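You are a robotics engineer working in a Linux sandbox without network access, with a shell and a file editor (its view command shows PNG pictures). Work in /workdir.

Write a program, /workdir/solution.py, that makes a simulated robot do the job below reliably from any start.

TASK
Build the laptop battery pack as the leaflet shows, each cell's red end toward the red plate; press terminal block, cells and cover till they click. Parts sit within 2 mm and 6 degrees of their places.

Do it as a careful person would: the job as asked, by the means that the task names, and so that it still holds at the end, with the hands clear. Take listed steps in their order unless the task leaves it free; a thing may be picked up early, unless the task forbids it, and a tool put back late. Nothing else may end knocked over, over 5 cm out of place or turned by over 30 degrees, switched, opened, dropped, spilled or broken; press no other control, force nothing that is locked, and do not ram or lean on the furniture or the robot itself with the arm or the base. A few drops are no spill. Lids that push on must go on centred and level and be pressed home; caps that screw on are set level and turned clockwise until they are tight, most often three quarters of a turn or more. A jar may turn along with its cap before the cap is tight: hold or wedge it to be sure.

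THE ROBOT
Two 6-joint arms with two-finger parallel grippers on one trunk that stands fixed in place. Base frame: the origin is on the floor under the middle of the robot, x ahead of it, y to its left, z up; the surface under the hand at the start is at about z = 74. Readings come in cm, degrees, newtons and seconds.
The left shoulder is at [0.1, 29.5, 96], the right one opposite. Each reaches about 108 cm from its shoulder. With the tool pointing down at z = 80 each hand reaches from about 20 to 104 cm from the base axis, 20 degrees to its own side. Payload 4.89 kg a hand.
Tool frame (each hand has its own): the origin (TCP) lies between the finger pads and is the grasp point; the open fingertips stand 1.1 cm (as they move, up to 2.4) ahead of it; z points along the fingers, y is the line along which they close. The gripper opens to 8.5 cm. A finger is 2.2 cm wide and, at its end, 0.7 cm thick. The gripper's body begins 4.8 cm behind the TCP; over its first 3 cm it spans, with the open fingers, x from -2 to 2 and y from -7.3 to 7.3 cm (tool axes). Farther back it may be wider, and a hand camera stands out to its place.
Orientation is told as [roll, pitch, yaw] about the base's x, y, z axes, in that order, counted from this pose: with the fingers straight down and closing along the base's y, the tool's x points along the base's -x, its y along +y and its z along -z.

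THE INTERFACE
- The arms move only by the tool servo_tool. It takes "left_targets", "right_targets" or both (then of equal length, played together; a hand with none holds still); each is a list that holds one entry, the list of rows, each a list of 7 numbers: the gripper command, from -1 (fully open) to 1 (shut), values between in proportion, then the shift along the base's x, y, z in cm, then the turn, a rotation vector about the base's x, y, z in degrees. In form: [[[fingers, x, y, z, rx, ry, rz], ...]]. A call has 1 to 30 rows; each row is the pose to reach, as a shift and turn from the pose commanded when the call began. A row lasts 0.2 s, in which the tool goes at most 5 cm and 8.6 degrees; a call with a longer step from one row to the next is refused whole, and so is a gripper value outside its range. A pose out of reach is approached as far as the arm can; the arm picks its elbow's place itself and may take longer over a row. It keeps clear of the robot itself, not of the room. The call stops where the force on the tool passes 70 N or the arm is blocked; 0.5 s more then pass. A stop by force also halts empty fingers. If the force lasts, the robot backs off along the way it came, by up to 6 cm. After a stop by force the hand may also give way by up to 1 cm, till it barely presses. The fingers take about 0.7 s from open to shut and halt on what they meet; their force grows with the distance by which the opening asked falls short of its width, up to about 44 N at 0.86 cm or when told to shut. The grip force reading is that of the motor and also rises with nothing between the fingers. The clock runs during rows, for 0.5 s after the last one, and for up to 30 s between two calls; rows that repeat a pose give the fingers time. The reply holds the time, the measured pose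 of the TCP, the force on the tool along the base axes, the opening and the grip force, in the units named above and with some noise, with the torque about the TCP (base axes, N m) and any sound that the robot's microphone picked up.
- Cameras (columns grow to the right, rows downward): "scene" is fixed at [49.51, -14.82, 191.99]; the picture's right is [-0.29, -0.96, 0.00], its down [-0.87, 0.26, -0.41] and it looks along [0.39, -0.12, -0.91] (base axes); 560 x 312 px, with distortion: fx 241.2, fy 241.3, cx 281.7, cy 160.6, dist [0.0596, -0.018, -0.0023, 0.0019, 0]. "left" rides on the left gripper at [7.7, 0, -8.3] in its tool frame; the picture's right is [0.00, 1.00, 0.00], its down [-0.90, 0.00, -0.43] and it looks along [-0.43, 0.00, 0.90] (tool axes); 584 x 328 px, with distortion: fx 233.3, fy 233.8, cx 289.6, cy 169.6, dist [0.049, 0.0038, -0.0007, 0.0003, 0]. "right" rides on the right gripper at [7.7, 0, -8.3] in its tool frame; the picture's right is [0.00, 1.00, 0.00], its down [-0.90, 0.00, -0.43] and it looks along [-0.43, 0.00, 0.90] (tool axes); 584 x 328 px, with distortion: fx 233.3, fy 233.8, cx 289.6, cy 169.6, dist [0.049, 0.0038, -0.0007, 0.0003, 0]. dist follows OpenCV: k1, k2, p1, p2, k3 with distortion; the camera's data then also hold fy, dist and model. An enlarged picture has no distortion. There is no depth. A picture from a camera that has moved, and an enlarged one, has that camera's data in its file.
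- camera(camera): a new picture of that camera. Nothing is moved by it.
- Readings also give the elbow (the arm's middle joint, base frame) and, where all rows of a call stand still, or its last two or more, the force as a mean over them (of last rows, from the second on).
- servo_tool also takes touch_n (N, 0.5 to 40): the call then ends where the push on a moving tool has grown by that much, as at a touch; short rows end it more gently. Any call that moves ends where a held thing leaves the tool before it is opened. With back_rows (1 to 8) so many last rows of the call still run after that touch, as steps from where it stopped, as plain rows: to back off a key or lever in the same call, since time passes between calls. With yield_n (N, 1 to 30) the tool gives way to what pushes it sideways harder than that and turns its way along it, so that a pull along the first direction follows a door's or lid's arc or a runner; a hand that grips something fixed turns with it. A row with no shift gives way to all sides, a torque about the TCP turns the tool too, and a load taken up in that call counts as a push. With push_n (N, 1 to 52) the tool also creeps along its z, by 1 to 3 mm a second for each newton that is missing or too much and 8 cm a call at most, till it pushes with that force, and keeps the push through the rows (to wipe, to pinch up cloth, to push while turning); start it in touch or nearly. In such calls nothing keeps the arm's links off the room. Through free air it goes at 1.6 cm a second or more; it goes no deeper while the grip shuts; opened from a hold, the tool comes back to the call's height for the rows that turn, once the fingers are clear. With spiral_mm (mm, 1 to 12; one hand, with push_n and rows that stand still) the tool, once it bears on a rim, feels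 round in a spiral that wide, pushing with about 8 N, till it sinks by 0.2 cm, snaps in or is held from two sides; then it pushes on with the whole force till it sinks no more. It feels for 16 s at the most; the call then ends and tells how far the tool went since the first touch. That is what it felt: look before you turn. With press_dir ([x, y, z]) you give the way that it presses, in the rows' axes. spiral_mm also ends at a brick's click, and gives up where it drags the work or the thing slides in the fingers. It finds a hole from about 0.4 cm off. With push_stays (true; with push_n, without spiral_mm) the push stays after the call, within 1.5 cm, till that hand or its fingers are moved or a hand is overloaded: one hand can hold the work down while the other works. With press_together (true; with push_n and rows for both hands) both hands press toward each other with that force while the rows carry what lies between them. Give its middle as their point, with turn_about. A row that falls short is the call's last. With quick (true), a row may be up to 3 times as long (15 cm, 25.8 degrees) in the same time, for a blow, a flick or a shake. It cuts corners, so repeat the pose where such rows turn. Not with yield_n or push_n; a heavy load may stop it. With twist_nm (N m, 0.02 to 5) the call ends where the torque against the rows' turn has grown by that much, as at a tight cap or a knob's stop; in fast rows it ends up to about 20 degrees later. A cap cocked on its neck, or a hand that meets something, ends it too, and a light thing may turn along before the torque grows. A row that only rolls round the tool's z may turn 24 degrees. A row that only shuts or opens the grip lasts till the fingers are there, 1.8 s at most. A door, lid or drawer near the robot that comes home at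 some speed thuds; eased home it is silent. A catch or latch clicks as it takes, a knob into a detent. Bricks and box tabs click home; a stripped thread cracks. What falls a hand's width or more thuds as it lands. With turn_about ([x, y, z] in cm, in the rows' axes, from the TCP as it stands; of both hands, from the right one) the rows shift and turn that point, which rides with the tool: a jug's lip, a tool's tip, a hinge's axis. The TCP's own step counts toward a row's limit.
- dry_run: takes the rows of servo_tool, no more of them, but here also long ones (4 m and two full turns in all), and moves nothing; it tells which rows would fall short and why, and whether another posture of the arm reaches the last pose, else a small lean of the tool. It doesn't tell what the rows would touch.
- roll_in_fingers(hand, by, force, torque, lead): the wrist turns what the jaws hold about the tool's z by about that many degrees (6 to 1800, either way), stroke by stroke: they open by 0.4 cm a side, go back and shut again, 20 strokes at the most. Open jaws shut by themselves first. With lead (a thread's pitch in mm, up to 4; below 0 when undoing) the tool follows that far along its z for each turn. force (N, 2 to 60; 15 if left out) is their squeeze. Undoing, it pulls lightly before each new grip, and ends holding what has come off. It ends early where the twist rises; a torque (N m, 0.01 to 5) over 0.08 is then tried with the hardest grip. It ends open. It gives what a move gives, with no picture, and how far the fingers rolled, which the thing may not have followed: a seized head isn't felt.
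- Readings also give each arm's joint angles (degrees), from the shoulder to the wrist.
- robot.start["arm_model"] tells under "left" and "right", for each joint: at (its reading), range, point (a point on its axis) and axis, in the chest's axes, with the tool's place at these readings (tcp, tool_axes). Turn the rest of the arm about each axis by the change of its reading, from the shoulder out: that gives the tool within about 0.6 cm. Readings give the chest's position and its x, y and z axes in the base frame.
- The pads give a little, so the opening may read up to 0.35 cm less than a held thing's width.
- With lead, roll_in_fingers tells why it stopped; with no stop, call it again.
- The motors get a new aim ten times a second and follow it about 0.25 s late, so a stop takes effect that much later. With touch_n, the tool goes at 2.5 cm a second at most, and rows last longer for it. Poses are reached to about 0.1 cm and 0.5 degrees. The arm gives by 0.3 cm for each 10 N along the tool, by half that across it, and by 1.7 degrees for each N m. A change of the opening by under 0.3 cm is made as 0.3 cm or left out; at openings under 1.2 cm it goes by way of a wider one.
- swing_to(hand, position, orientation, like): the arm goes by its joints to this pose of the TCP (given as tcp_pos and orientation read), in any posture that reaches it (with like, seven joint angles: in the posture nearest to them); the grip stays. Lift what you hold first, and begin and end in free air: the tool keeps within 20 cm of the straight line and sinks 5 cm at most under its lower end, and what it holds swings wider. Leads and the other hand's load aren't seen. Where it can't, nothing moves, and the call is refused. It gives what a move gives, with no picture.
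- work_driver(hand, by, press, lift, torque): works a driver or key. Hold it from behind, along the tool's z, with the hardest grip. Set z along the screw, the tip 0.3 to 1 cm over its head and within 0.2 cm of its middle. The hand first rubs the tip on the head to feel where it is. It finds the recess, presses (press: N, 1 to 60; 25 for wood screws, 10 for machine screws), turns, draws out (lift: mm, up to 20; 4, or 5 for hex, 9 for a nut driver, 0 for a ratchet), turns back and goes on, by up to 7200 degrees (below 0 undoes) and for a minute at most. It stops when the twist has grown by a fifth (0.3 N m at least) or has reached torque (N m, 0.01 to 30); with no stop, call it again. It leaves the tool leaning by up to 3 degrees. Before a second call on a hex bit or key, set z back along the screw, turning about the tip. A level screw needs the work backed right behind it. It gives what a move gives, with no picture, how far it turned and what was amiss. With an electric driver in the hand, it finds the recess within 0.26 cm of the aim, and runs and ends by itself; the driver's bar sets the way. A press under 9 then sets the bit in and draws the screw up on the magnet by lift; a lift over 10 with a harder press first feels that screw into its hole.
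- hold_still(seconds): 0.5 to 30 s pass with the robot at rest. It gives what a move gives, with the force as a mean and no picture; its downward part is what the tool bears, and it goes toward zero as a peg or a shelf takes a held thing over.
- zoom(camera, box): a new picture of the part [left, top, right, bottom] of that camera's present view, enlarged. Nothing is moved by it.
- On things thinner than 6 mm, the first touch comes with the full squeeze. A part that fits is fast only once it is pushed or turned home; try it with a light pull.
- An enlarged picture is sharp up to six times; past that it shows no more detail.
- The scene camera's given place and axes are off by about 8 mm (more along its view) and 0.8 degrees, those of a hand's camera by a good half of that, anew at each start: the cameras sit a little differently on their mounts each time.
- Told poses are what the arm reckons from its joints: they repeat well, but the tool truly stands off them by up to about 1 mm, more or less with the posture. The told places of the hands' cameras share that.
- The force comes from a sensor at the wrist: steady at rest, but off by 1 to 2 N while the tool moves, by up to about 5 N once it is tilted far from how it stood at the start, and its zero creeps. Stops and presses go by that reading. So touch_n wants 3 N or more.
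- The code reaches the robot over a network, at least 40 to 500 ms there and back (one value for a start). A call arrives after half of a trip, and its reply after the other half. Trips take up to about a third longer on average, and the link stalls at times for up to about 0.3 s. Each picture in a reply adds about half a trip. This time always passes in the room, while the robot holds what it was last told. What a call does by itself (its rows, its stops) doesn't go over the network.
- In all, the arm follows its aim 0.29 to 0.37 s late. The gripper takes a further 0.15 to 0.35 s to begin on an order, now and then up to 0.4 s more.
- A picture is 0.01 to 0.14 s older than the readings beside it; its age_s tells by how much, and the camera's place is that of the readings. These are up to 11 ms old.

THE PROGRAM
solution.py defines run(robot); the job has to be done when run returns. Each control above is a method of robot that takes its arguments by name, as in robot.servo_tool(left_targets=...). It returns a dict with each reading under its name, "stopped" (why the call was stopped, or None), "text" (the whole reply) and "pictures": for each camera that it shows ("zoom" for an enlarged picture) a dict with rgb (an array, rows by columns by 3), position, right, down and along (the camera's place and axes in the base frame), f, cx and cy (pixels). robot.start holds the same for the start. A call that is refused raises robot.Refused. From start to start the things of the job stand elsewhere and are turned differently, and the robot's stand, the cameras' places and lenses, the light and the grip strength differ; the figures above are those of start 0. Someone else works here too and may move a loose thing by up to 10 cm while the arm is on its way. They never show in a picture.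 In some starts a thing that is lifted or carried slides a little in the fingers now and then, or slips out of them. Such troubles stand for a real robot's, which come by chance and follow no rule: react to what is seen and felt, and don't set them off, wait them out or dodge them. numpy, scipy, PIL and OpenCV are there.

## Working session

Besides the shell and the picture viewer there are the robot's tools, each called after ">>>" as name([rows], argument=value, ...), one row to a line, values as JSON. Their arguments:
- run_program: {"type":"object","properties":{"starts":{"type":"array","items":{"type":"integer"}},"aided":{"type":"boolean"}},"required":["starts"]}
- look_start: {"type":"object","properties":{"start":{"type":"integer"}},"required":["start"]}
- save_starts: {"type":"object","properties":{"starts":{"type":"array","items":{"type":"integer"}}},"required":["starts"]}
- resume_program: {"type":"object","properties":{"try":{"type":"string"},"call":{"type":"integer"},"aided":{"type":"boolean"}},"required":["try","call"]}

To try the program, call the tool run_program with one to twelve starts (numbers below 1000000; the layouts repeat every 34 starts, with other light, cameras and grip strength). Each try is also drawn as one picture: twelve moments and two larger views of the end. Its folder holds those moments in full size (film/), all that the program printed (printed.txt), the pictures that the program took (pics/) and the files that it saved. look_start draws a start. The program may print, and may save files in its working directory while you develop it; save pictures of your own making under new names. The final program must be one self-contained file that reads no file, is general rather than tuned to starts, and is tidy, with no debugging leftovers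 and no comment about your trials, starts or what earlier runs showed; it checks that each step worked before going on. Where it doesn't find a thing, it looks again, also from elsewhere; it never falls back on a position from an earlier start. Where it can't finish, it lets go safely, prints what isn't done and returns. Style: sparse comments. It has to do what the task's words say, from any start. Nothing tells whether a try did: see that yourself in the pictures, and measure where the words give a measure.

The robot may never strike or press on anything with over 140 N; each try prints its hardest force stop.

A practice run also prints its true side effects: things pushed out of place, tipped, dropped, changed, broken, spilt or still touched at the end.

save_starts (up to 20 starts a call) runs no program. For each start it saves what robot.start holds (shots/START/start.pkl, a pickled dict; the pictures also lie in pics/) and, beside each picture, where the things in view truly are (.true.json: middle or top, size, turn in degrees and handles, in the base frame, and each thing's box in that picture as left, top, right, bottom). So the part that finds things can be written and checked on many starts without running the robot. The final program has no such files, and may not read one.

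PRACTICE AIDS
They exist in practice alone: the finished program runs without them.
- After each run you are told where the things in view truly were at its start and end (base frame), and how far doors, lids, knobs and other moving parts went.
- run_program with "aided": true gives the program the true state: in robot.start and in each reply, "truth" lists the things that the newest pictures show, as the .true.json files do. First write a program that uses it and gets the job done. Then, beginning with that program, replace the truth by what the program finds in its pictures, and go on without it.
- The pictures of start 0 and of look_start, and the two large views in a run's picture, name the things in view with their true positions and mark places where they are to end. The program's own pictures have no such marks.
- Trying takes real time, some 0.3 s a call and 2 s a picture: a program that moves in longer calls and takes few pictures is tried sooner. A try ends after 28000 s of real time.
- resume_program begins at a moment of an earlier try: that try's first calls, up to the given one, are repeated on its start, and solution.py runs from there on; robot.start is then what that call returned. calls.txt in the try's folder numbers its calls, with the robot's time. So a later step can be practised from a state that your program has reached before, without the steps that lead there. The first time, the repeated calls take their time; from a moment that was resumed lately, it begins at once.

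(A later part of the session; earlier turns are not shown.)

>>> run_program(starts=[511,514,517,520,523,526,529,532,535,538,541,543])

```text
start 511: the program ran to its end; ended at 624 s after 371 calls; force stops 0; side effects: none; picture: runs/049_start511/film.png
truly, at the start (base frame, cm): blue minus plate middle [57.9, -9.7, 75.4], turned -94.0 degrees; yellow link plate middle [57.4, -16.1, 75.4], turned -94.0 degrees; yellow link plate middle [58.1, -6.5, 75.4], turned -94.0 degrees; red plus plate middle [57.6, -12.9, 75.4], turned -94.0 degrees; protection board middle [58.3, -3.3, 75.3], turned -4.0 degrees; white terminal block middle [72.5, -1.7, 74.7], turned 58.0 degrees; lithium cell middle [60.4, -34.5, 75.4], turned -78.0 degrees; lithium cell middle [62.4, -57.7, 74.9], turned 155.0 degrees; lithium cell middle [70.3, -53.3, 74.9], turned -73.0 degrees; lithium cell middle [52.7, -30.6, 74.9], turned 101.0 degrees; lithium cell middle [50.1, -45.4, 74.9], turned -34.0 degrees; lithium cell middle [82.0, -43.8, 74.9], turned -89.0 degrees; battery pack cover middle [83.2, -19.6, 74.6], turned -97.0 degrees; laptop drive middle [22.0, -60.0, 90.3], turned -83.0 degrees; slotted parts stand middle [57.9, -9.7, 74.5], turned -94.0 degrees; cell cradle middle [60.0, -36.0, 74.5], turned -90.0 degrees
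truly, at the end (base frame, cm): blue minus plate middle [72.2, -11.4, 75.5], turned -90.0 degrees; yellow link plate middle [72.2, -25.5, 75.5], turned -89.0 degrees; yellow link plate middle [72.2, -18.4, 75.5], turned -90.0 degrees; red plus plate middle [72.2, -32.5, 75.5], turned -90.0 degrees; protection board middle [74.7, -22.0, 75.5], turned 90.0 degrees; white terminal block middle [72.6, -34.7, 75.4], turned -90.0 degrees; lithium cell middle [73.2, -29.0, 75.6], turned -90.0 degrees; lithium cell middle [73.2, -22.0, 75.6], turned -90.0 degrees; lithium cell middle [71.0, -29.0, 75.6], turned -90.0 degrees; battery pack cover middle [72.6, -23.0, 76.1], turned -90.0 degrees; battery pack shell middle [72.6, -23.0, 75.2], turned -90.0 degrees; cell cradle middle [60.0, -36.0, 74.5], turned -90.0 degrees; battery leaflet middle [101.6, -28.8, 87.3], turned -98.0 degrees; slotted parts stand middle [57.9, -9.7, 74.5], turned -94.0 degrees
The battery pack is built.

start 514: the program ran to its end; ended at 1143 s after 574 calls; force stops 0; side effects: none; picture: runs/049_start514/film.png
truly, at the start (base frame, cm): blue minus plate middle [74.6, -5.9, 75.4], turned -89.0 degrees; yellow link plate middle [74.7, -12.3, 75.4], turned -89.0 degrees; yellow link plate middle [74.5, -2.7, 75.4], turned -89.0 degrees; red plus plate middle [74.6, -9.1, 75.4], turned -89.0 degrees; protection board middle [74.5, 0.5, 75.3], turned 1.0 degrees; white terminal block middle [80.7, -44.6, 74.7], turned -148.0 degrees; lithium cell middle [69.7, -37.6, 75.4], turned -83.0 degrees; lithium cell middle [64.3, -29.0, 75.2], turned 46.0 degrees; lithium cell middle [66.0, -8.4, 74.9], turned 117.0 degrees; lithium cell middle [76.4, -53.8, 74.9],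 turned -28.0 degrees; lithium cell middle [67.0, -54.2, 74.9], turned -168.0 degrees; lithium cell middle [88.7, -47.1, 74.9], turned -77.0 degrees; battery pack cover middle [93.1, -12.5, 74.6], turned -98.0 degrees; wireless card middle [48.0, -73.0, 90.1], turned -83.0 degrees; wireless card middle [43.0, -73.0, 90.1], turned -90.0 degrees; slotted parts stand middle [74.6, -5.9, 74.5], turned -89.0 degrees
truly, at the end (base frame, cm): blue minus plate middle [82.1, -11.5, 75.5], turned -90.0 degrees; yellow link plate middle [82.2, -25.5, 75.5], turned -89.0 degrees; yellow link plate middle [82.1, -18.5, 75.5], turned -90.0 degrees; protection board middle [84.7, -22.1, 75.5], turned 90.0 degrees; white terminal block middle [82.6, -34.8, 75.4], turned -90.0 degrees; lithium cell middle [81.0, -15.0, 75.6], turned -90.0 degrees; lithium cell middle [83.2, -15.0, 75.6], turned -90.0 degrees; lithium cell middle [83.2, -22.0, 75.6], turned -90.0 degrees; lithium cell middle [81.0, -29.0, 75.6], turned -90.0 degrees; battery pack cover middle [82.6, -23.0, 76.1], turned -90.0 degrees; battery pack shell middle [82.6, -23.0, 75.2], turned -90.0 degrees; cell cradle middle [70.0, -36.0, 74.5], turned -90.0 degrees; slotted parts stand middle [74.6, -5.8, 74.5], turned -89.0 degrees; battery leaflet middle [112.1, -34.1, 87.3], turned -97.0 degrees
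the plus plate slipped out of the fingers - trying again
the plus plate slipped out of the fingers - trying again
the plus plate slipped out of the fingers - trying again
the protection board slipped out of the fingers - trying again
the protection board was not gripped - trying again
the protection board slipped out of the fingers - trying again
The battery pack is built.

start 517: the program ran to its end; ended at 694 s after 403 calls; force stops 0; side effects: none; picture: runs/049_start517/film.png
truly, at the start (base frame, cm): blue minus plate middle [69.9, -11.2, 75.4], turned -92.0 degrees; yellow link plate middle [69.6, -17.6, 75.4], turned -92.0 degrees; yellow link plate middle [70.0, -8.0, 75.4], turned -92.0 degrees; red plus plate middle [69.8, -14.4, 75.4], turned -92.0 degrees; protection board middle [70.1, -4.8, 75.3], turned -2.0 degrees; white terminal block middle [56.2, -34.5, 74.7], turned 117.0 degrees; lithium cell middle [63.1, -45.7, 75.4], turned 81.0 degrees; lithium cell middle [68.9, -38.8, 75.3], turned -4.0 degrees; lithium cell middle [59.6, -14.0, 74.9], turned 146.0 degrees; lithium cell middle [61.6, -22.3, 74.9], turned -175.0 degrees; lithium cell middle [84.4, -46.4, 74.9], turned 106.0 degrees; lithium cell middle [75.5, -47.3, 74.9], turned -145.0 degrees; battery pack cover middle [87.1, -18.5, 74.6], turned 92.0 degrees; wireless card middle [43.0, -73.0, 90.1], turned -83.0 degrees; laptop drive middle [27.0, -60.0, 90.3], turned -83.0 degrees; wireless card middle [33.0, -73.0, 90.1], turned -97.0 degrees
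truly, at the end (base frame, cm): blue minus plate middle [77.2, -11.5, 75.5], turned -90.0 degrees; yellow link plate middle [77.1, -25.4, 75.5], turned -90.0 degrees; yellow link plate middle [77.2, -18.4, 75.5], turned -90.0 degrees; red plus plate middle [77.2, -32.5, 75.5], turned -90.0 degrees; protection board middle [79.7, -22.0, 75.5], turned 90.0 degrees; white terminal block middle [77.6, -34.7, 75.4], turned -90.0 degrees; lithium cell middle [78.2, -29.0, 75.6], turned -90.0 degrees; lithium cell middle [76.0, -15.0, 75.6], turned -90.0 degrees; lithium cell middle [78.2, -15.0, 75.6], turned -90.0 degrees; lithium cell middle [78.2, -22.0, 75.6], turned -90.0 degrees; lithium cell middle [76.0, -29.0, 75.6], turned -90.0 degrees; lithium cell middle [76.0, -22.0, 75.6], turned -89.0 degrees; battery pack cover middle [77.6, -23.0, 76.1], turned -90.0 degrees; battery pack shell middle [77.6, -23.0, 75.2], turned -90.0 degrees; slotted parts stand middle [69.9, -11.1, 74.5], turned -92.0 degrees; battery leaflet middle [106.2, -25.1, 87.3], turned -86.0 degrees
The battery pack is built.

start 520: the program ran to its end; ended at 702 s after 373 calls; force stops 0; side effects: none; picture: runs/049_start520/film.png
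truly, at the start (base frame, cm): blue minus plate middle [53.2, -15.9, 75.4], turned -86.0 degrees; yellow link plate middle [53.6, -22.3, 75.4], turned -86.0 degrees; yellow link plate middle [53.0, -12.7, 75.4], turned -86.0 degrees; red plus plate middle [53.4, -19.1, 75.4], turned -86.0 degrees; protection board middle [52.8, -9.5, 75.3], turned 4.0 degrees; white terminal block middle [71.6, -50.9, 74.7], turned 138.0 degrees; lithium cell middle [53.6, -63.9, 74.9], turned 118.0 degrees; lithium cell middle [46.4, -22.1, 74.9], turned -94.0 degrees; lithium cell middle [68.9, -58.3, 74.9], turned 45.0 degrees; lithium cell middle [51.9, -39.9, 75.2], turned -176.0 degrees; lithium cell middle [51.0, -31.0, 74.9], turned -35.0 degrees; lithium cell middle [49.7, -55.1, 74.9], turned 114.0 degrees; battery pack cover middle [78.5, -33.9, 74.6], turned -87.0 degrees; slotted parts stand middle [53.2, -15.9, 74.5], turned -86.0 degrees; wireless card middle [33.0, -83.0, 90.1], turned -83.0 degrees; cell cradle middle [58.1, -45.8, 74.5], turned -92.0 degrees
truly, at the end (base frame, cm): blue minus plate middle [67.2, -21.4, 75.5], turned -91.0 degrees; yellow link plate middle [67.1, -35.5, 75.5], turned -90.0 degrees; yellow link plate middle [67.1, -28.5, 75.5], turned -90.0 degrees; red plus plate middle [67.2, -42.5, 75.5], turned -90.0 degrees; protection board middle [69.7, -31.9, 75.5], turned 90.0 degrees; white terminal block middle [67.6, -44.7, 75.4], turned -90.0 degrees; lithium cell middle [68.2, -25.0, 75.6], turned -90.0 degrees; lithium cell middle [66.0, -39.0, 75.6], turned -90.0 degrees; lithium cell middle [66.0, -25.0, 75.6], turned -90.0 degrees; lithium cell middle [68.2, -39.0, 75.6], turned -90.0 degrees; battery pack cover middle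 [67.6, -33.0, 76.1], turned -90.0 degrees; battery pack shell middle [67.6, -33.0, 75.2], turned -90.0 degrees; cell cradle middle [58.1, -45.8, 74.5], turned -92.0 degrees; slotted parts stand middle [53.2, -15.9, 74.5], turned -86.0 degrees; battery leaflet middle [99.5, -31.7, 87.3], turned -93.0 degrees
The battery pack is built.

start 523: the program ran to its end; ended at 695 s after 386 calls; force stops 0; side effects: none; picture: runs/049_start523/film.png
truly, at the start (base frame, cm): blue minus plate middle [72.0, -8.6, 75.4], turned -83.0 degrees; yellow link plate middle [72.8, -14.9, 75.4], turned -83.0 degrees; yellow link plate middle [71.6, -5.4, 75.4], turned -83.0 degrees; red plus plate middle [72.4, -11.8, 75.4], turned -83.0 degrees; protection board middle [71.2, -2.2, 75.3], turned 7.0 degrees; white terminal block middle [92.8, -37.8, 74.7], turned 106.0 degrees; lithium cell middle [62.7, -24.2, 74.9], turned -91.0 degrees; lithium cell middle [62.6, -36.1, 74.9], turned -98.0 degrees; lithium cell middle [67.2, -21.9, 74.9], turned 97.0 degrees; lithium cell middle [87.9, -44.8, 74.9], turned -115.0 degrees; lithium cell middle [69.9, -34.9, 75.4], turned -110.0 degrees; lithium cell middle [74.9, -56.4, 74.9], turned 155.0 degrees; battery pack cover middle [94.0, -20.1, 74.6], turned -76.0 degrees; laptop drive middle [32.0, -60.0, 90.3], turned -83.0 degrees; cell cradle middle [70.1, -36.3, 74.5], turned -93.0 degrees; slotted parts stand middle [72.0, -8.6, 74.5], turned -83.0 degrees
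truly, at the end (base frame, cm): blue minus plate middle [82.2, -11.4, 75.5], turned -90.0 degrees; yellow link plate middle [82.1, -18.5, 75.5], turned -90.0 degrees; yellow link plate middle [82.2, -25.4, 75.5], turned -90.0 degrees; red plus plate middle [82.2, -32.5, 75.5], turned -90.0 degrees; protection board middle [84.8, -22.0, 75.5], turned -90.0 degrees; white terminal block middle [82.6, -34.7, 75.4], turned -90.0 degrees; lithium cell middle [83.2, -22.0, 75.6], turned -90.0 degrees; lithium cell middle [83.2, -15.0, 75.6], turned -90.0 degrees; lithium cell middle [83.2, -29.0, 75.6], turned -90.0 degrees; lithium cell middle [81.0, -29.0, 75.6], turned -90.0 degrees; lithium cell middle [81.0, -15.0, 75.6], turned -90.0 degrees; battery pack cover middle [82.6, -23.0, 76.1], turned -90.0 degrees; battery pack shell middle [82.6, -23.0, 75.2], turned -90.0 degrees; slotted parts stand middle [72.0, -8.6, 74.5], turned -83.0 degrees; cell cradle middle [70.1, -36.3, 74.5], turned -93.0 degrees; battery leaflet middle [114.8, -20.2, 87.3], turned -92.0 degrees
The battery pack is built.

start 526: the program ran to its end; ended at 674 s after 375 calls; force stops 0; side effects: none; picture: runs/049_start526/film.png
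truly, at the start (base frame, cm): blue minus plate middle [72.3, -5.9, 75.4], turned -87.0 degrees; yellow link plate middle [72.7, -12.3, 75.4], turned -87.0 degrees; yellow link plate middle [72.1, -2.7, 75.4], turned -87.0 degrees; red plus plate middle [72.5, -9.1, 75.4], turned -87.0 degrees; protection board middle [72.0, 0.5, 75.3], turned 3.0 degrees; white terminal block middle [90.2, -27.2, 74.7], turned 177.0 degrees; lithium cell middle [68.6, -19.5, 74.9], turned 80.0 degrees; lithium cell middle [81.7, -45.0, 74.9], turned 89.0 degrees; lithium cell middle [94.3, -35.3, 74.9], turned 161.0 degrees; lithium cell middle [61.0, -33.5, 74.9], turned 80.0 degrees; lithium cell middle [73.3, -19.9, 74.9], turned -99.0 degrees; lithium cell middle [78.6, -55.1, 74.9], turned -25.0 degrees; battery pack cover middle [95.0, -11.3, 74.6], turned -74.0 degrees; cell cradle middle [70.0, -36.0, 74.5], turned -90.0 degrees; battery pack shell middle [82.5, -23.0, 75.2], turned -90.0 degrees; slotted parts stand middle [72.3, -5.9, 74.5], turned -87.0 degrees
truly, at the end (base frame, cm): blue minus plate middle [82.1, -11.5, 75.5], turned -90.0 degrees; yellow link plate middle [82.1, -25.5, 75.5], turned -90.0 degrees; yellow link plate middle [82.1, -18.5, 75.5], turned -90.0 degrees; red plus plate middle [82.1, -32.5, 75.5], turned -90.0 degrees; protection board middle [84.7, -22.0, 75.5], turned 90.0 degrees; white terminal block middle [82.6, -34.8, 75.4], turned -90.0 degrees; lithium cell middle [83.2, -22.0, 75.6], turned -90.0 degrees; lithium cell middle [81.0, -22.0, 75.6], turned -90.0 degrees; lithium cell middle [81.0, -29.0, 75.6], turned -90.0 degrees; lithium cell middle [83.2, -15.0, 75.6], turned -90.0 degrees; lithium cell middle [83.2, -29.0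, 75.6], turned -90.0 degrees; battery pack cover middle [82.6, -23.0, 76.1], turned -90.0 degrees; battery pack shell middle [82.6, -23.0, 75.2], turned -90.0 degrees; cell cradle middle [70.0, -36.0, 74.5], turned -90.0 degrees; slotted parts stand middle [72.3, -5.9, 74.5], turned -87.0 degrees; battery leaflet middle [114.5, -23.1, 87.3], turned -86.0 degrees
The battery pack is built.

start 529: the program ran to its end; ended at 620 s after 385 calls; force stops 0; side effects: none; picture: runs/049_start529/film.png
truly, at the start (base frame, cm): blue minus plate middle [72.1, -7.3, 75.4], turned -102.0 degrees; yellow link plate middle [70.8, -13.6, 75.4], turned -102.0 degrees; yellow link plate middle [72.8, -4.2, 75.4], turned -102.0 degrees; red plus plate middle [71.5, -10.5, 75.4], turned -102.0 degrees; protection board middle [73.4, -1.1, 75.3], turned -12.0 degrees; white terminal block middle [65.0, -21.0, 74.7], turned -18.0 degrees; lithium cell middle [74.1, -57.6, 74.9], turned 12.0 degrees; lithium cell middle [77.0, -34.5, 74.9], turned -63.0 degrees; lithium cell middle [91.1, -42.1, 74.9], turned 163.0 degrees; lithium cell middle [62.0, -31.1, 74.9], turned -102.0 degrees; lithium cell middle [83.4, -54.9, 74.9], turned 154.0 degrees; lithium cell middle [61.3, -41.4, 74.9], turned -123.0 degrees; battery pack cover middle [94.4, -15.1, 74.6], turned -87.0 degrees; wireless card middle [48.0, -73.0, 90.1], turned -83.0 degrees; wireless card middle [43.0, -73.0, 90.1], turned -90.0 degrees; wireless card middle [38.0, -73.0, 90.1], turned -97.0 degrees
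truly, at the end (base frame, cm): blue minus plate middle [82.2, -11.4, 75.5], turned -92.0 degrees; yellow link plate middle [82.1, -25.4, 75.5], turned -90.0 degrees; yellow link plate middle [82.2, -18.5, 75.5], turned -89.0 degrees; red plus plate middle [82.1, -32.5, 75.5], turned -90.0 degrees; protection board middle [84.8, -22.0, 75.5], turned -90.0 degrees; white terminal block middle [82.6, -34.7, 75.4], turned -90.0 degrees; lithium cell middle [81.0, -14.9, 75.6], turned -90.0 degrees; lithium cell middle [81.0, -28.9, 75.6], turned -90.0 degrees; lithium cell middle [83.2, -21.9, 75.6], turned -90.0 degrees; lithium cell middle [81.0, -21.9, 75.6], turned -90.0 degrees; lithium cell middle [83.2, -14.9, 75.6], turned -90.0 degrees; battery pack cover middle [82.6, -22.9, 76.1], turned -90.0 degrees; battery pack shell middle [82.6, -22.9, 75.2], turned -90.0 degrees; battery leaflet middle [109.9, -24.0, 87.3], turned -88.0 degrees; cell cradle middle [70.0, -36.0, 74.5], turned -90.0 degrees; slotted parts stand middle [72.1, -7.3, 74.5], turned -102.0 degrees
The battery pack is built.

start 532: the program ran to its end; ended at 797 s after 432 calls; force stops 0; side effects: none; picture: runs/049_start532/film.png
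truly, at the start (base frame, cm): blue minus plate middle [63.7, -11.7, 75.4], turned -86.0 degrees; yellow link plate middle [64.1, -18.1, 75.4], turned -86.0 degrees; yellow link plate middle [63.4, -8.5, 75.4], turned -86.0 degrees; red plus plate middle [63.9, -14.9, 75.4], turned -86.0 degrees; protection board middle [63.2, -5.4, 75.3], turned 4.0 degrees; white terminal block middle [54.6, -14.9, 74.7], turned 106.0 degrees; lithium cell middle [72.9, -57.4, 74.9], turned -21.0 degrees; lithium cell middle [64.2, -24.4, 74.9], turned -43.0 degrees; lithium cell middle [51.0, -53.3, 74.9], turned 149.0 degrees; lithium cell middle [82.4, -42.4, 74.9], turned 89.0 degrees; lithium cell middle [52.2, -35.8, 74.9], turned -103.0 degrees; lithium cell middle [55.8, -26.9, 74.9], turned -4.0 degrees; battery pack cover middle [81.2, -18.1, 74.6], turned -95.0 degrees; slotted parts stand middle [63.7, -11.7, 74.5], turned -86.0 degrees; cell cradle middle [60.0, -41.0, 74.5], turned -90.0 degrees; laptop drive middle [22.0, -65.0, 90.3], turned -83.0 degrees
truly, at the end (base frame, cm): blue minus plate middle [72.1, -16.4, 75.5], turned -90.0 degrees; yellow link plate middle [72.2, -30.5, 75.5], turned -89.0 degrees; yellow link plate middle [72.2, -23.4, 75.5], turned -90.0 degrees; red plus plate middle [72.2, -37.4, 75.5], turned -89.0 degrees; protection board middle [74.7, -26.9, 75.5], turned -90.0 degrees; white terminal block middle [72.6, -39.7, 75.4], turned -90.0 degrees; lithium cell middle [73.2, -34.0, 75.6], turned -90.0 degrees; lithium cell middle [71.0, -27.0, 75.6], turned -90.0 degrees; lithium cell middle [73.2, -20.0, 75.6], turned -90.0 degrees; lithium cell middle [73.2, -27.0, 75.6], turned -90.0 degrees; battery pack cover middle [72.6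, -28.0, 76.1], turned -90.0 degrees; battery pack shell middle [72.6, -28.0, 75.2], turned -90.0 degrees; cell cradle middle [60.0, -41.0, 74.5], turned -90.0 degrees; slotted parts stand middle [63.7, -11.7, 74.5], turned -86.0 degrees; battery leaflet middle [101.8, -33.0, 87.3], turned -84.0 degrees
the cell slipped out of the fingers - trying again
the cell slipped out of the fingers - trying again
The battery pack is built.

start 535: the program ran to its end; ended at 709 s after 374 calls; force stops 0; side effects: none; picture: runs/049_start535/film.png
truly, at the start (base frame, cm): blue minus plate middle [59.0, -10.0, 75.4], turned -93.0 degrees; yellow link plate middle [58.7, -16.4, 75.4], turned -93.0 degrees; yellow link plate middle [59.2, -6.8, 75.4], turned -93.0 degrees; red plus plate middle [58.8, -13.2, 75.4], turned -93.0 degrees; protection board middle [59.4, -3.6, 75.3], turned -3.0 degrees; white terminal block middle [69.2, -2.9, 74.7], turned 106.0 degrees; lithium cell middle [63.8, -22.3, 74.9], turned 175.0 degrees; lithium cell middle [53.2, -27.9, 74.9], turned 113.0 degrees; lithium cell middle [68.5, -44.6, 74.9], turned 56.0 degrees; lithium cell middle [60.0, -40.6, 75.4], turned 121.0 degrees; lithium cell middle [57.9, -54.4, 74.9], turned 48.0 degrees; lithium cell middle [66.1, -14.2, 74.9], turned -88.0 degrees; battery pack cover middle [82.3, -20.0, 74.6], turned -87.0 degrees; cell cradle middle [60.0, -36.0, 74.5], turned -90.0 degrees; wireless card middle [38.0, -73.0, 90.1], turned -83.0 degrees; slotted parts stand middle [59.0, -10.0, 74.5], turned -93.0 degrees
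truly, at the end (base frame, cm): blue minus plate middle [72.1, -11.4, 75.5], turned -90.0 degrees; yellow link plate middle [72.2, -25.5, 75.5], turned -90.0 degrees; yellow link plate middle [72.2, -18.4, 75.5], turned -90.0 degrees; red plus plate middle [72.2, -32.5, 75.5], turned -90.0 degrees; protection board middle [74.7, -21.9, 75.5], turned -90.0 degrees; white terminal block middle [72.6, -34.7, 75.4], turned -90.0 degrees; lithium cell middle [71.0, -15.0, 75.6], turned -90.0 degrees; lithium cell middle [73.2, -15.0, 75.6], turned -90.0 degrees; lithium cell middle [71.0, -29.0, 75.6], turned -90.0 degrees; lithium cell middle [73.2, -29.0, 75.6], turned -90.0 degrees; lithium cell middle [71.0, -22.0, 75.6], turned -90.0 degrees; battery pack cover middle [72.6, -23.0, 76.1], turned -90.0 degrees; battery pack shell middle [72.6, -23.0, 75.2], turned -90.0 degrees; cell cradle middle [60.0, -36.0, 74.5], turned -90.0 degrees; slotted parts stand middle [59.0, -10.0, 74.5], turned -93.0 degrees; battery leaflet middle [103.8, -25.9, 87.3], turned -88.0 degrees
The battery pack is built.

start 538: the program ran to its end; ended at 844 s after 413 calls; force stops 0; side effects: none; picture: runs/049_start538/film.png
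truly, at the start (base frame, cm): blue minus plate middle [69.8, -13.1, 75.4], turned -92.0 degrees; yellow link plate middle [69.7, -19.5, 75.4], turned -92.0 degrees; yellow link plate middle [69.9, -9.9, 75.4], turned -92.0 degrees; red plus plate middle [69.7, -16.3, 75.4], turned -92.0 degrees; protection board middle [70.0, -6.7, 75.3], turned -2.0 degrees; white terminal block middle [76.5, -17.9, 74.7], turned -80.0 degrees; lithium cell middle [62.8, -39.9, 74.9], turned 127.0 degrees; lithium cell middle [78.1, -54.7, 74.9], turned 87.0 degrees; lithium cell middle [89.5, -45.4, 74.9], turned -112.0 degrees; lithium cell middle [80.1, -45.5, 74.9], turned -59.0 degrees; lithium cell middle [60.5, -55.1, 74.9], turned -101.0 degrees; lithium cell middle [62.2, -18.2, 74.9], turned 53.0 degrees; battery pack cover middle [93.8, -27.6, 74.6], turned -89.0 degrees; laptop drive middle [32.0, -65.0, 90.3], turned -83.0 degrees; laptop drive middle [22.0, -65.0, 90.3], turned -90.0 degrees; wireless card middle [48.0, -78.0, 90.1], turned -83.0 degrees
truly, at the end (base frame, cm): blue minus plate middle [82.2, -16.4, 75.5], turned -90.0 degrees; yellow link plate middle [82.2, -30.5, 75.5], turned -90.0 degrees; yellow link plate middle [82.2, -23.5, 75.5], turned -90.0 degrees; red plus plate middle [82.2, -37.5, 75.5], turned -89.0 degrees; protection board middle [84.7, -26.9, 75.5], turned -90.0 degrees; white terminal block middle [82.6, -39.7, 75.4], turned -90.0 degrees; lithium cell middle [83.2, -34.0, 75.6], turned -90.0 degrees; lithium cell middle [81.0, -34.0, 75.6], turned -90.0 degrees; lithium cell middle [81.0, -27.0, 75.6], turned -90.0 degrees; lithium cell middle [83.2, -27.0, 75.6], turned -90.0 degrees; battery pack cover middle [82.6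, -28.0, 76.1], turned -90.0 degrees; battery pack shell middle [82.6, -28.0, 75.2], turned -90.0 degrees; cell cradle middle [70.0, -41.0, 74.5], turned -90.0 degrees; slotted parts stand middle [69.8, -13.1, 74.5], turned -92.0 degrees; battery leaflet middle [114.1, -30.7, 87.3], turned -93.0 degrees
the cell slipped out of the fingers - trying again
The battery pack is built.

start 541: the program ran to its end; ended at 968 s after 435 calls; force stops 0; side effects: none; picture: runs/049_start541/film.png
truly, at the start (base frame, cm): blue minus plate middle [32.1, -8.3, 75.4], turned -91.0 degrees; yellow link plate middle [32.0, -14.7, 75.4], turned -91.0 degrees; yellow link plate middle [32.1, -5.1, 75.4], turned -91.0 degrees; red plus plate middle [32.0, -11.5, 75.4], turned -91.0 degrees; protection board middle [32.2, -1.9, 75.3], turned -1.0 degrees; white terminal block middle [52.3, -4.4, 74.7], turned -138.0 degrees; lithium cell middle [32.3, -21.6, 74.9], turned -179.0 degrees; lithium cell middle [24.9, -11.1, 74.9], turned -99.0 degrees; lithium cell middle [48.6, -49.1, 74.9], turned 123.0 degrees; lithium cell middle [40.6, -58.1, 74.9], turned -55.0 degrees; lithium cell middle [24.5, -37.0, 75.2], turned -20.0 degrees; lithium cell middle [31.1, -56.2, 74.9], turned -120.0 degrees; battery pack cover middle [51.3, -30.7, 74.6], turned 88.0 degrees; cell cradle middle [30.5, -35.8, 74.5], turned -88.0 degrees; battery leaflet middle [74.0, -29.1, 87.3], turned -88.0 degrees; battery pack shell middle [42.5, -23.0, 75.2], turned -90.0 degrees
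truly, at the end (base frame, cm): white terminal block middle [42.6, -34.8, 75.4], turned -90.0 degrees; lithium cell middle [41.0, -29.0, 75.6], turned -90.0 degrees; battery pack cover middle [42.6, -23.0, 76.1], turned -90.0 degrees; battery pack shell middle [42.6, -23.0, 75.2], turned -90.0 degrees; cell cradle middle [30.5, -35.8, 74.5], turned -88.0 degrees; slotted parts stand middle [32.1, -8.3, 74.5], turned -91.0 degrees; battery leaflet middle [74.0, -29.1, 87.3], turned -88.0 degrees
the cell slipped out of the fingers - trying again
the cell slipped out of the fingers - trying again
The battery pack is built.

start 543: the program ran to its end; ended at 698 s after 411 calls; force stops 0; side effects: none; picture: runs/049_start543/film.png
truly, at the start (base frame, cm): blue minus plate middle [62.4, -23.2, 75.4], turned -87.0 degrees; yellow link plate middle [62.8, -29.6, 75.4], turned -87.0 degrees; yellow link plate middle [62.3, -20.0, 75.4], turned -87.0 degrees; red plus plate middle [62.6, -26.4, 75.4], turned -87.0 degrees; protection board middle [62.1, -16.8, 75.3], turned 3.0 degrees; white terminal block middle [57.6, -38.6, 74.7], turned 21.0 degrees; lithium cell middle [56.9, -46.7, 74.9], turned -93.0 degrees; lithium cell middle [71.8, -43.7, 74.9], turned 66.0 degrees; lithium cell middle [68.0, -32.1, 74.9], turned 177.0 degrees; lithium cell middle [85.1, -52.1, 74.9], turned 25.0 degrees; lithium cell middle [75.7, -61.4, 74.9], turned -148.0 degrees; lithium cell middle [71.4, -69.1, 74.9], turned 29.0 degrees; battery pack cover middle [90.8, -32.4, 74.6], turned -85.0 degrees; laptop drive middle [27.0, -70.0, 90.3], turned -83.0 degrees; slotted parts stand middle [62.4, -23.2, 74.5], turned -87.0 degrees; wireless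 card middle [43.0, -83.0, 90.1], turned -83.0 degrees
truly, at the end (base frame, cm): blue minus plate middle [77.2, -21.4, 75.5], turned -91.0 degrees; yellow link plate middle [77.2, -35.4, 75.5], turned -90.0 degrees; yellow link plate middle [77.2, -28.5, 75.5], turned -89.0 degrees; red plus plate middle [77.1, -42.5, 75.5], turned -90.0 degrees; protection board middle [79.7, -31.9, 75.5], turned -90.0 degrees; white terminal block middle [77.6, -44.7, 75.4], turned -91.0 degrees; lithium cell middle [78.2, -25.0, 75.6], turned -90.0 degrees; lithium cell middle [76.0, -25.0, 75.6], turned -90.0 degrees; lithium cell middle [78.2, -32.0, 75.6], turned -90.0 degrees; lithium cell middle [76.0, -39.0, 75.6], turned -90.0 degrees; battery pack cover middle [77.6, -33.0, 76.1], turned -90.0 degrees; battery pack shell middle [77.6, -33.0, 75.2], turned -90.0 degrees; slotted parts stand middle [62.4, -23.2, 74.5], turned -87.0 degrees; cell cradle middle [65.0, -46.0, 74.5], turned -90.0 degrees; battery leaflet middle [108.2, -35.8, 87.3], turned -86.0 degrees
The battery pack is built.
```

```bash
cd /workdir && cat dev/audit.py; python3 dev/audit.py 049 "{511:(72.15,-22),514:(82.15,-22),517:(77.15,-22),520:(67.15,-32),523:(82.15,-22),526:(82.15,-22),529:(82.15,-22),532:(72.15,-27),535:(72.15,-22),538:(82.15,-27),541:(42.15,-22),543:(77.15,-32)}"
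```

```text
import sys,json
exec(open('/workdir/dev/lib.py').read())
def pic(f):
    d=json.load(open(f)); d['rgb']=np.array(Image.open(f[:-5]+'.png').convert('RGB')); return d
def view(d):
    v=View.__new__(View); v.rgb=np.float32(d['rgb']); v.f=d['f']; v.centre=np.array([d['cx'],d['cy']]); v.camera=told_camera(d); v.clear=np.ones(v.rgb.shape[:2],np.float32); return v
def flat(v,fr,hx,hy,sc):
    rgb,seen=v.flat(fr,hx,hy,sc); rgb[~seen]=0; return rgb[::-1]
def sheet(run,places):
    rows=[]
    for s,(x,y) in places.items():
        V=[view(pic(f)) for f in sorted(glob.glob(f'/workdir/runs/{run}_start{s}/pics/*_zoom.json'))]
        sh=at(x,y,75.9,-90)
        def teal(v):
            r=flat(v,sh,11,2.5,6); return likeness(r,'teal').mean()
        k=max(range(len(V)-14,len(V)),key=lambda i:teal(V[i]) if V[i].camera.p[2]>93 else 0)
        blk=at(x,y-11.75,76.1,-90)
        def white(v):
            if not 1<np.linalg.norm((v.camera.p-blk.p)[:2])<10 or not 90<v.camera.p[2]<94: return -1
            r=flat(v,blk,.6,1.2,10); return (likeness(r,'white')>.3).mean()-teal(v)
        b=max(range(10,k),key=lambda i:white(V[i]))
        row=np.hstack([flat(V[k],sh,14,3.8,16),flat(V[b],blk,3.8,3.8,16),flat(V[-1],sh.raised(.8),14,3.8,16)])
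        row=np.ascontiguousarray(np.clip(row,0,255).astype(np.uint8)); cv2.putText(row,str(s),(2,16),0,.6,(255,255,0),2); rows.append(row)
    mont(rows,1)
if __name__=='__main__':
    sheet(sys.argv[1],eval(sys.argv[2]))
```

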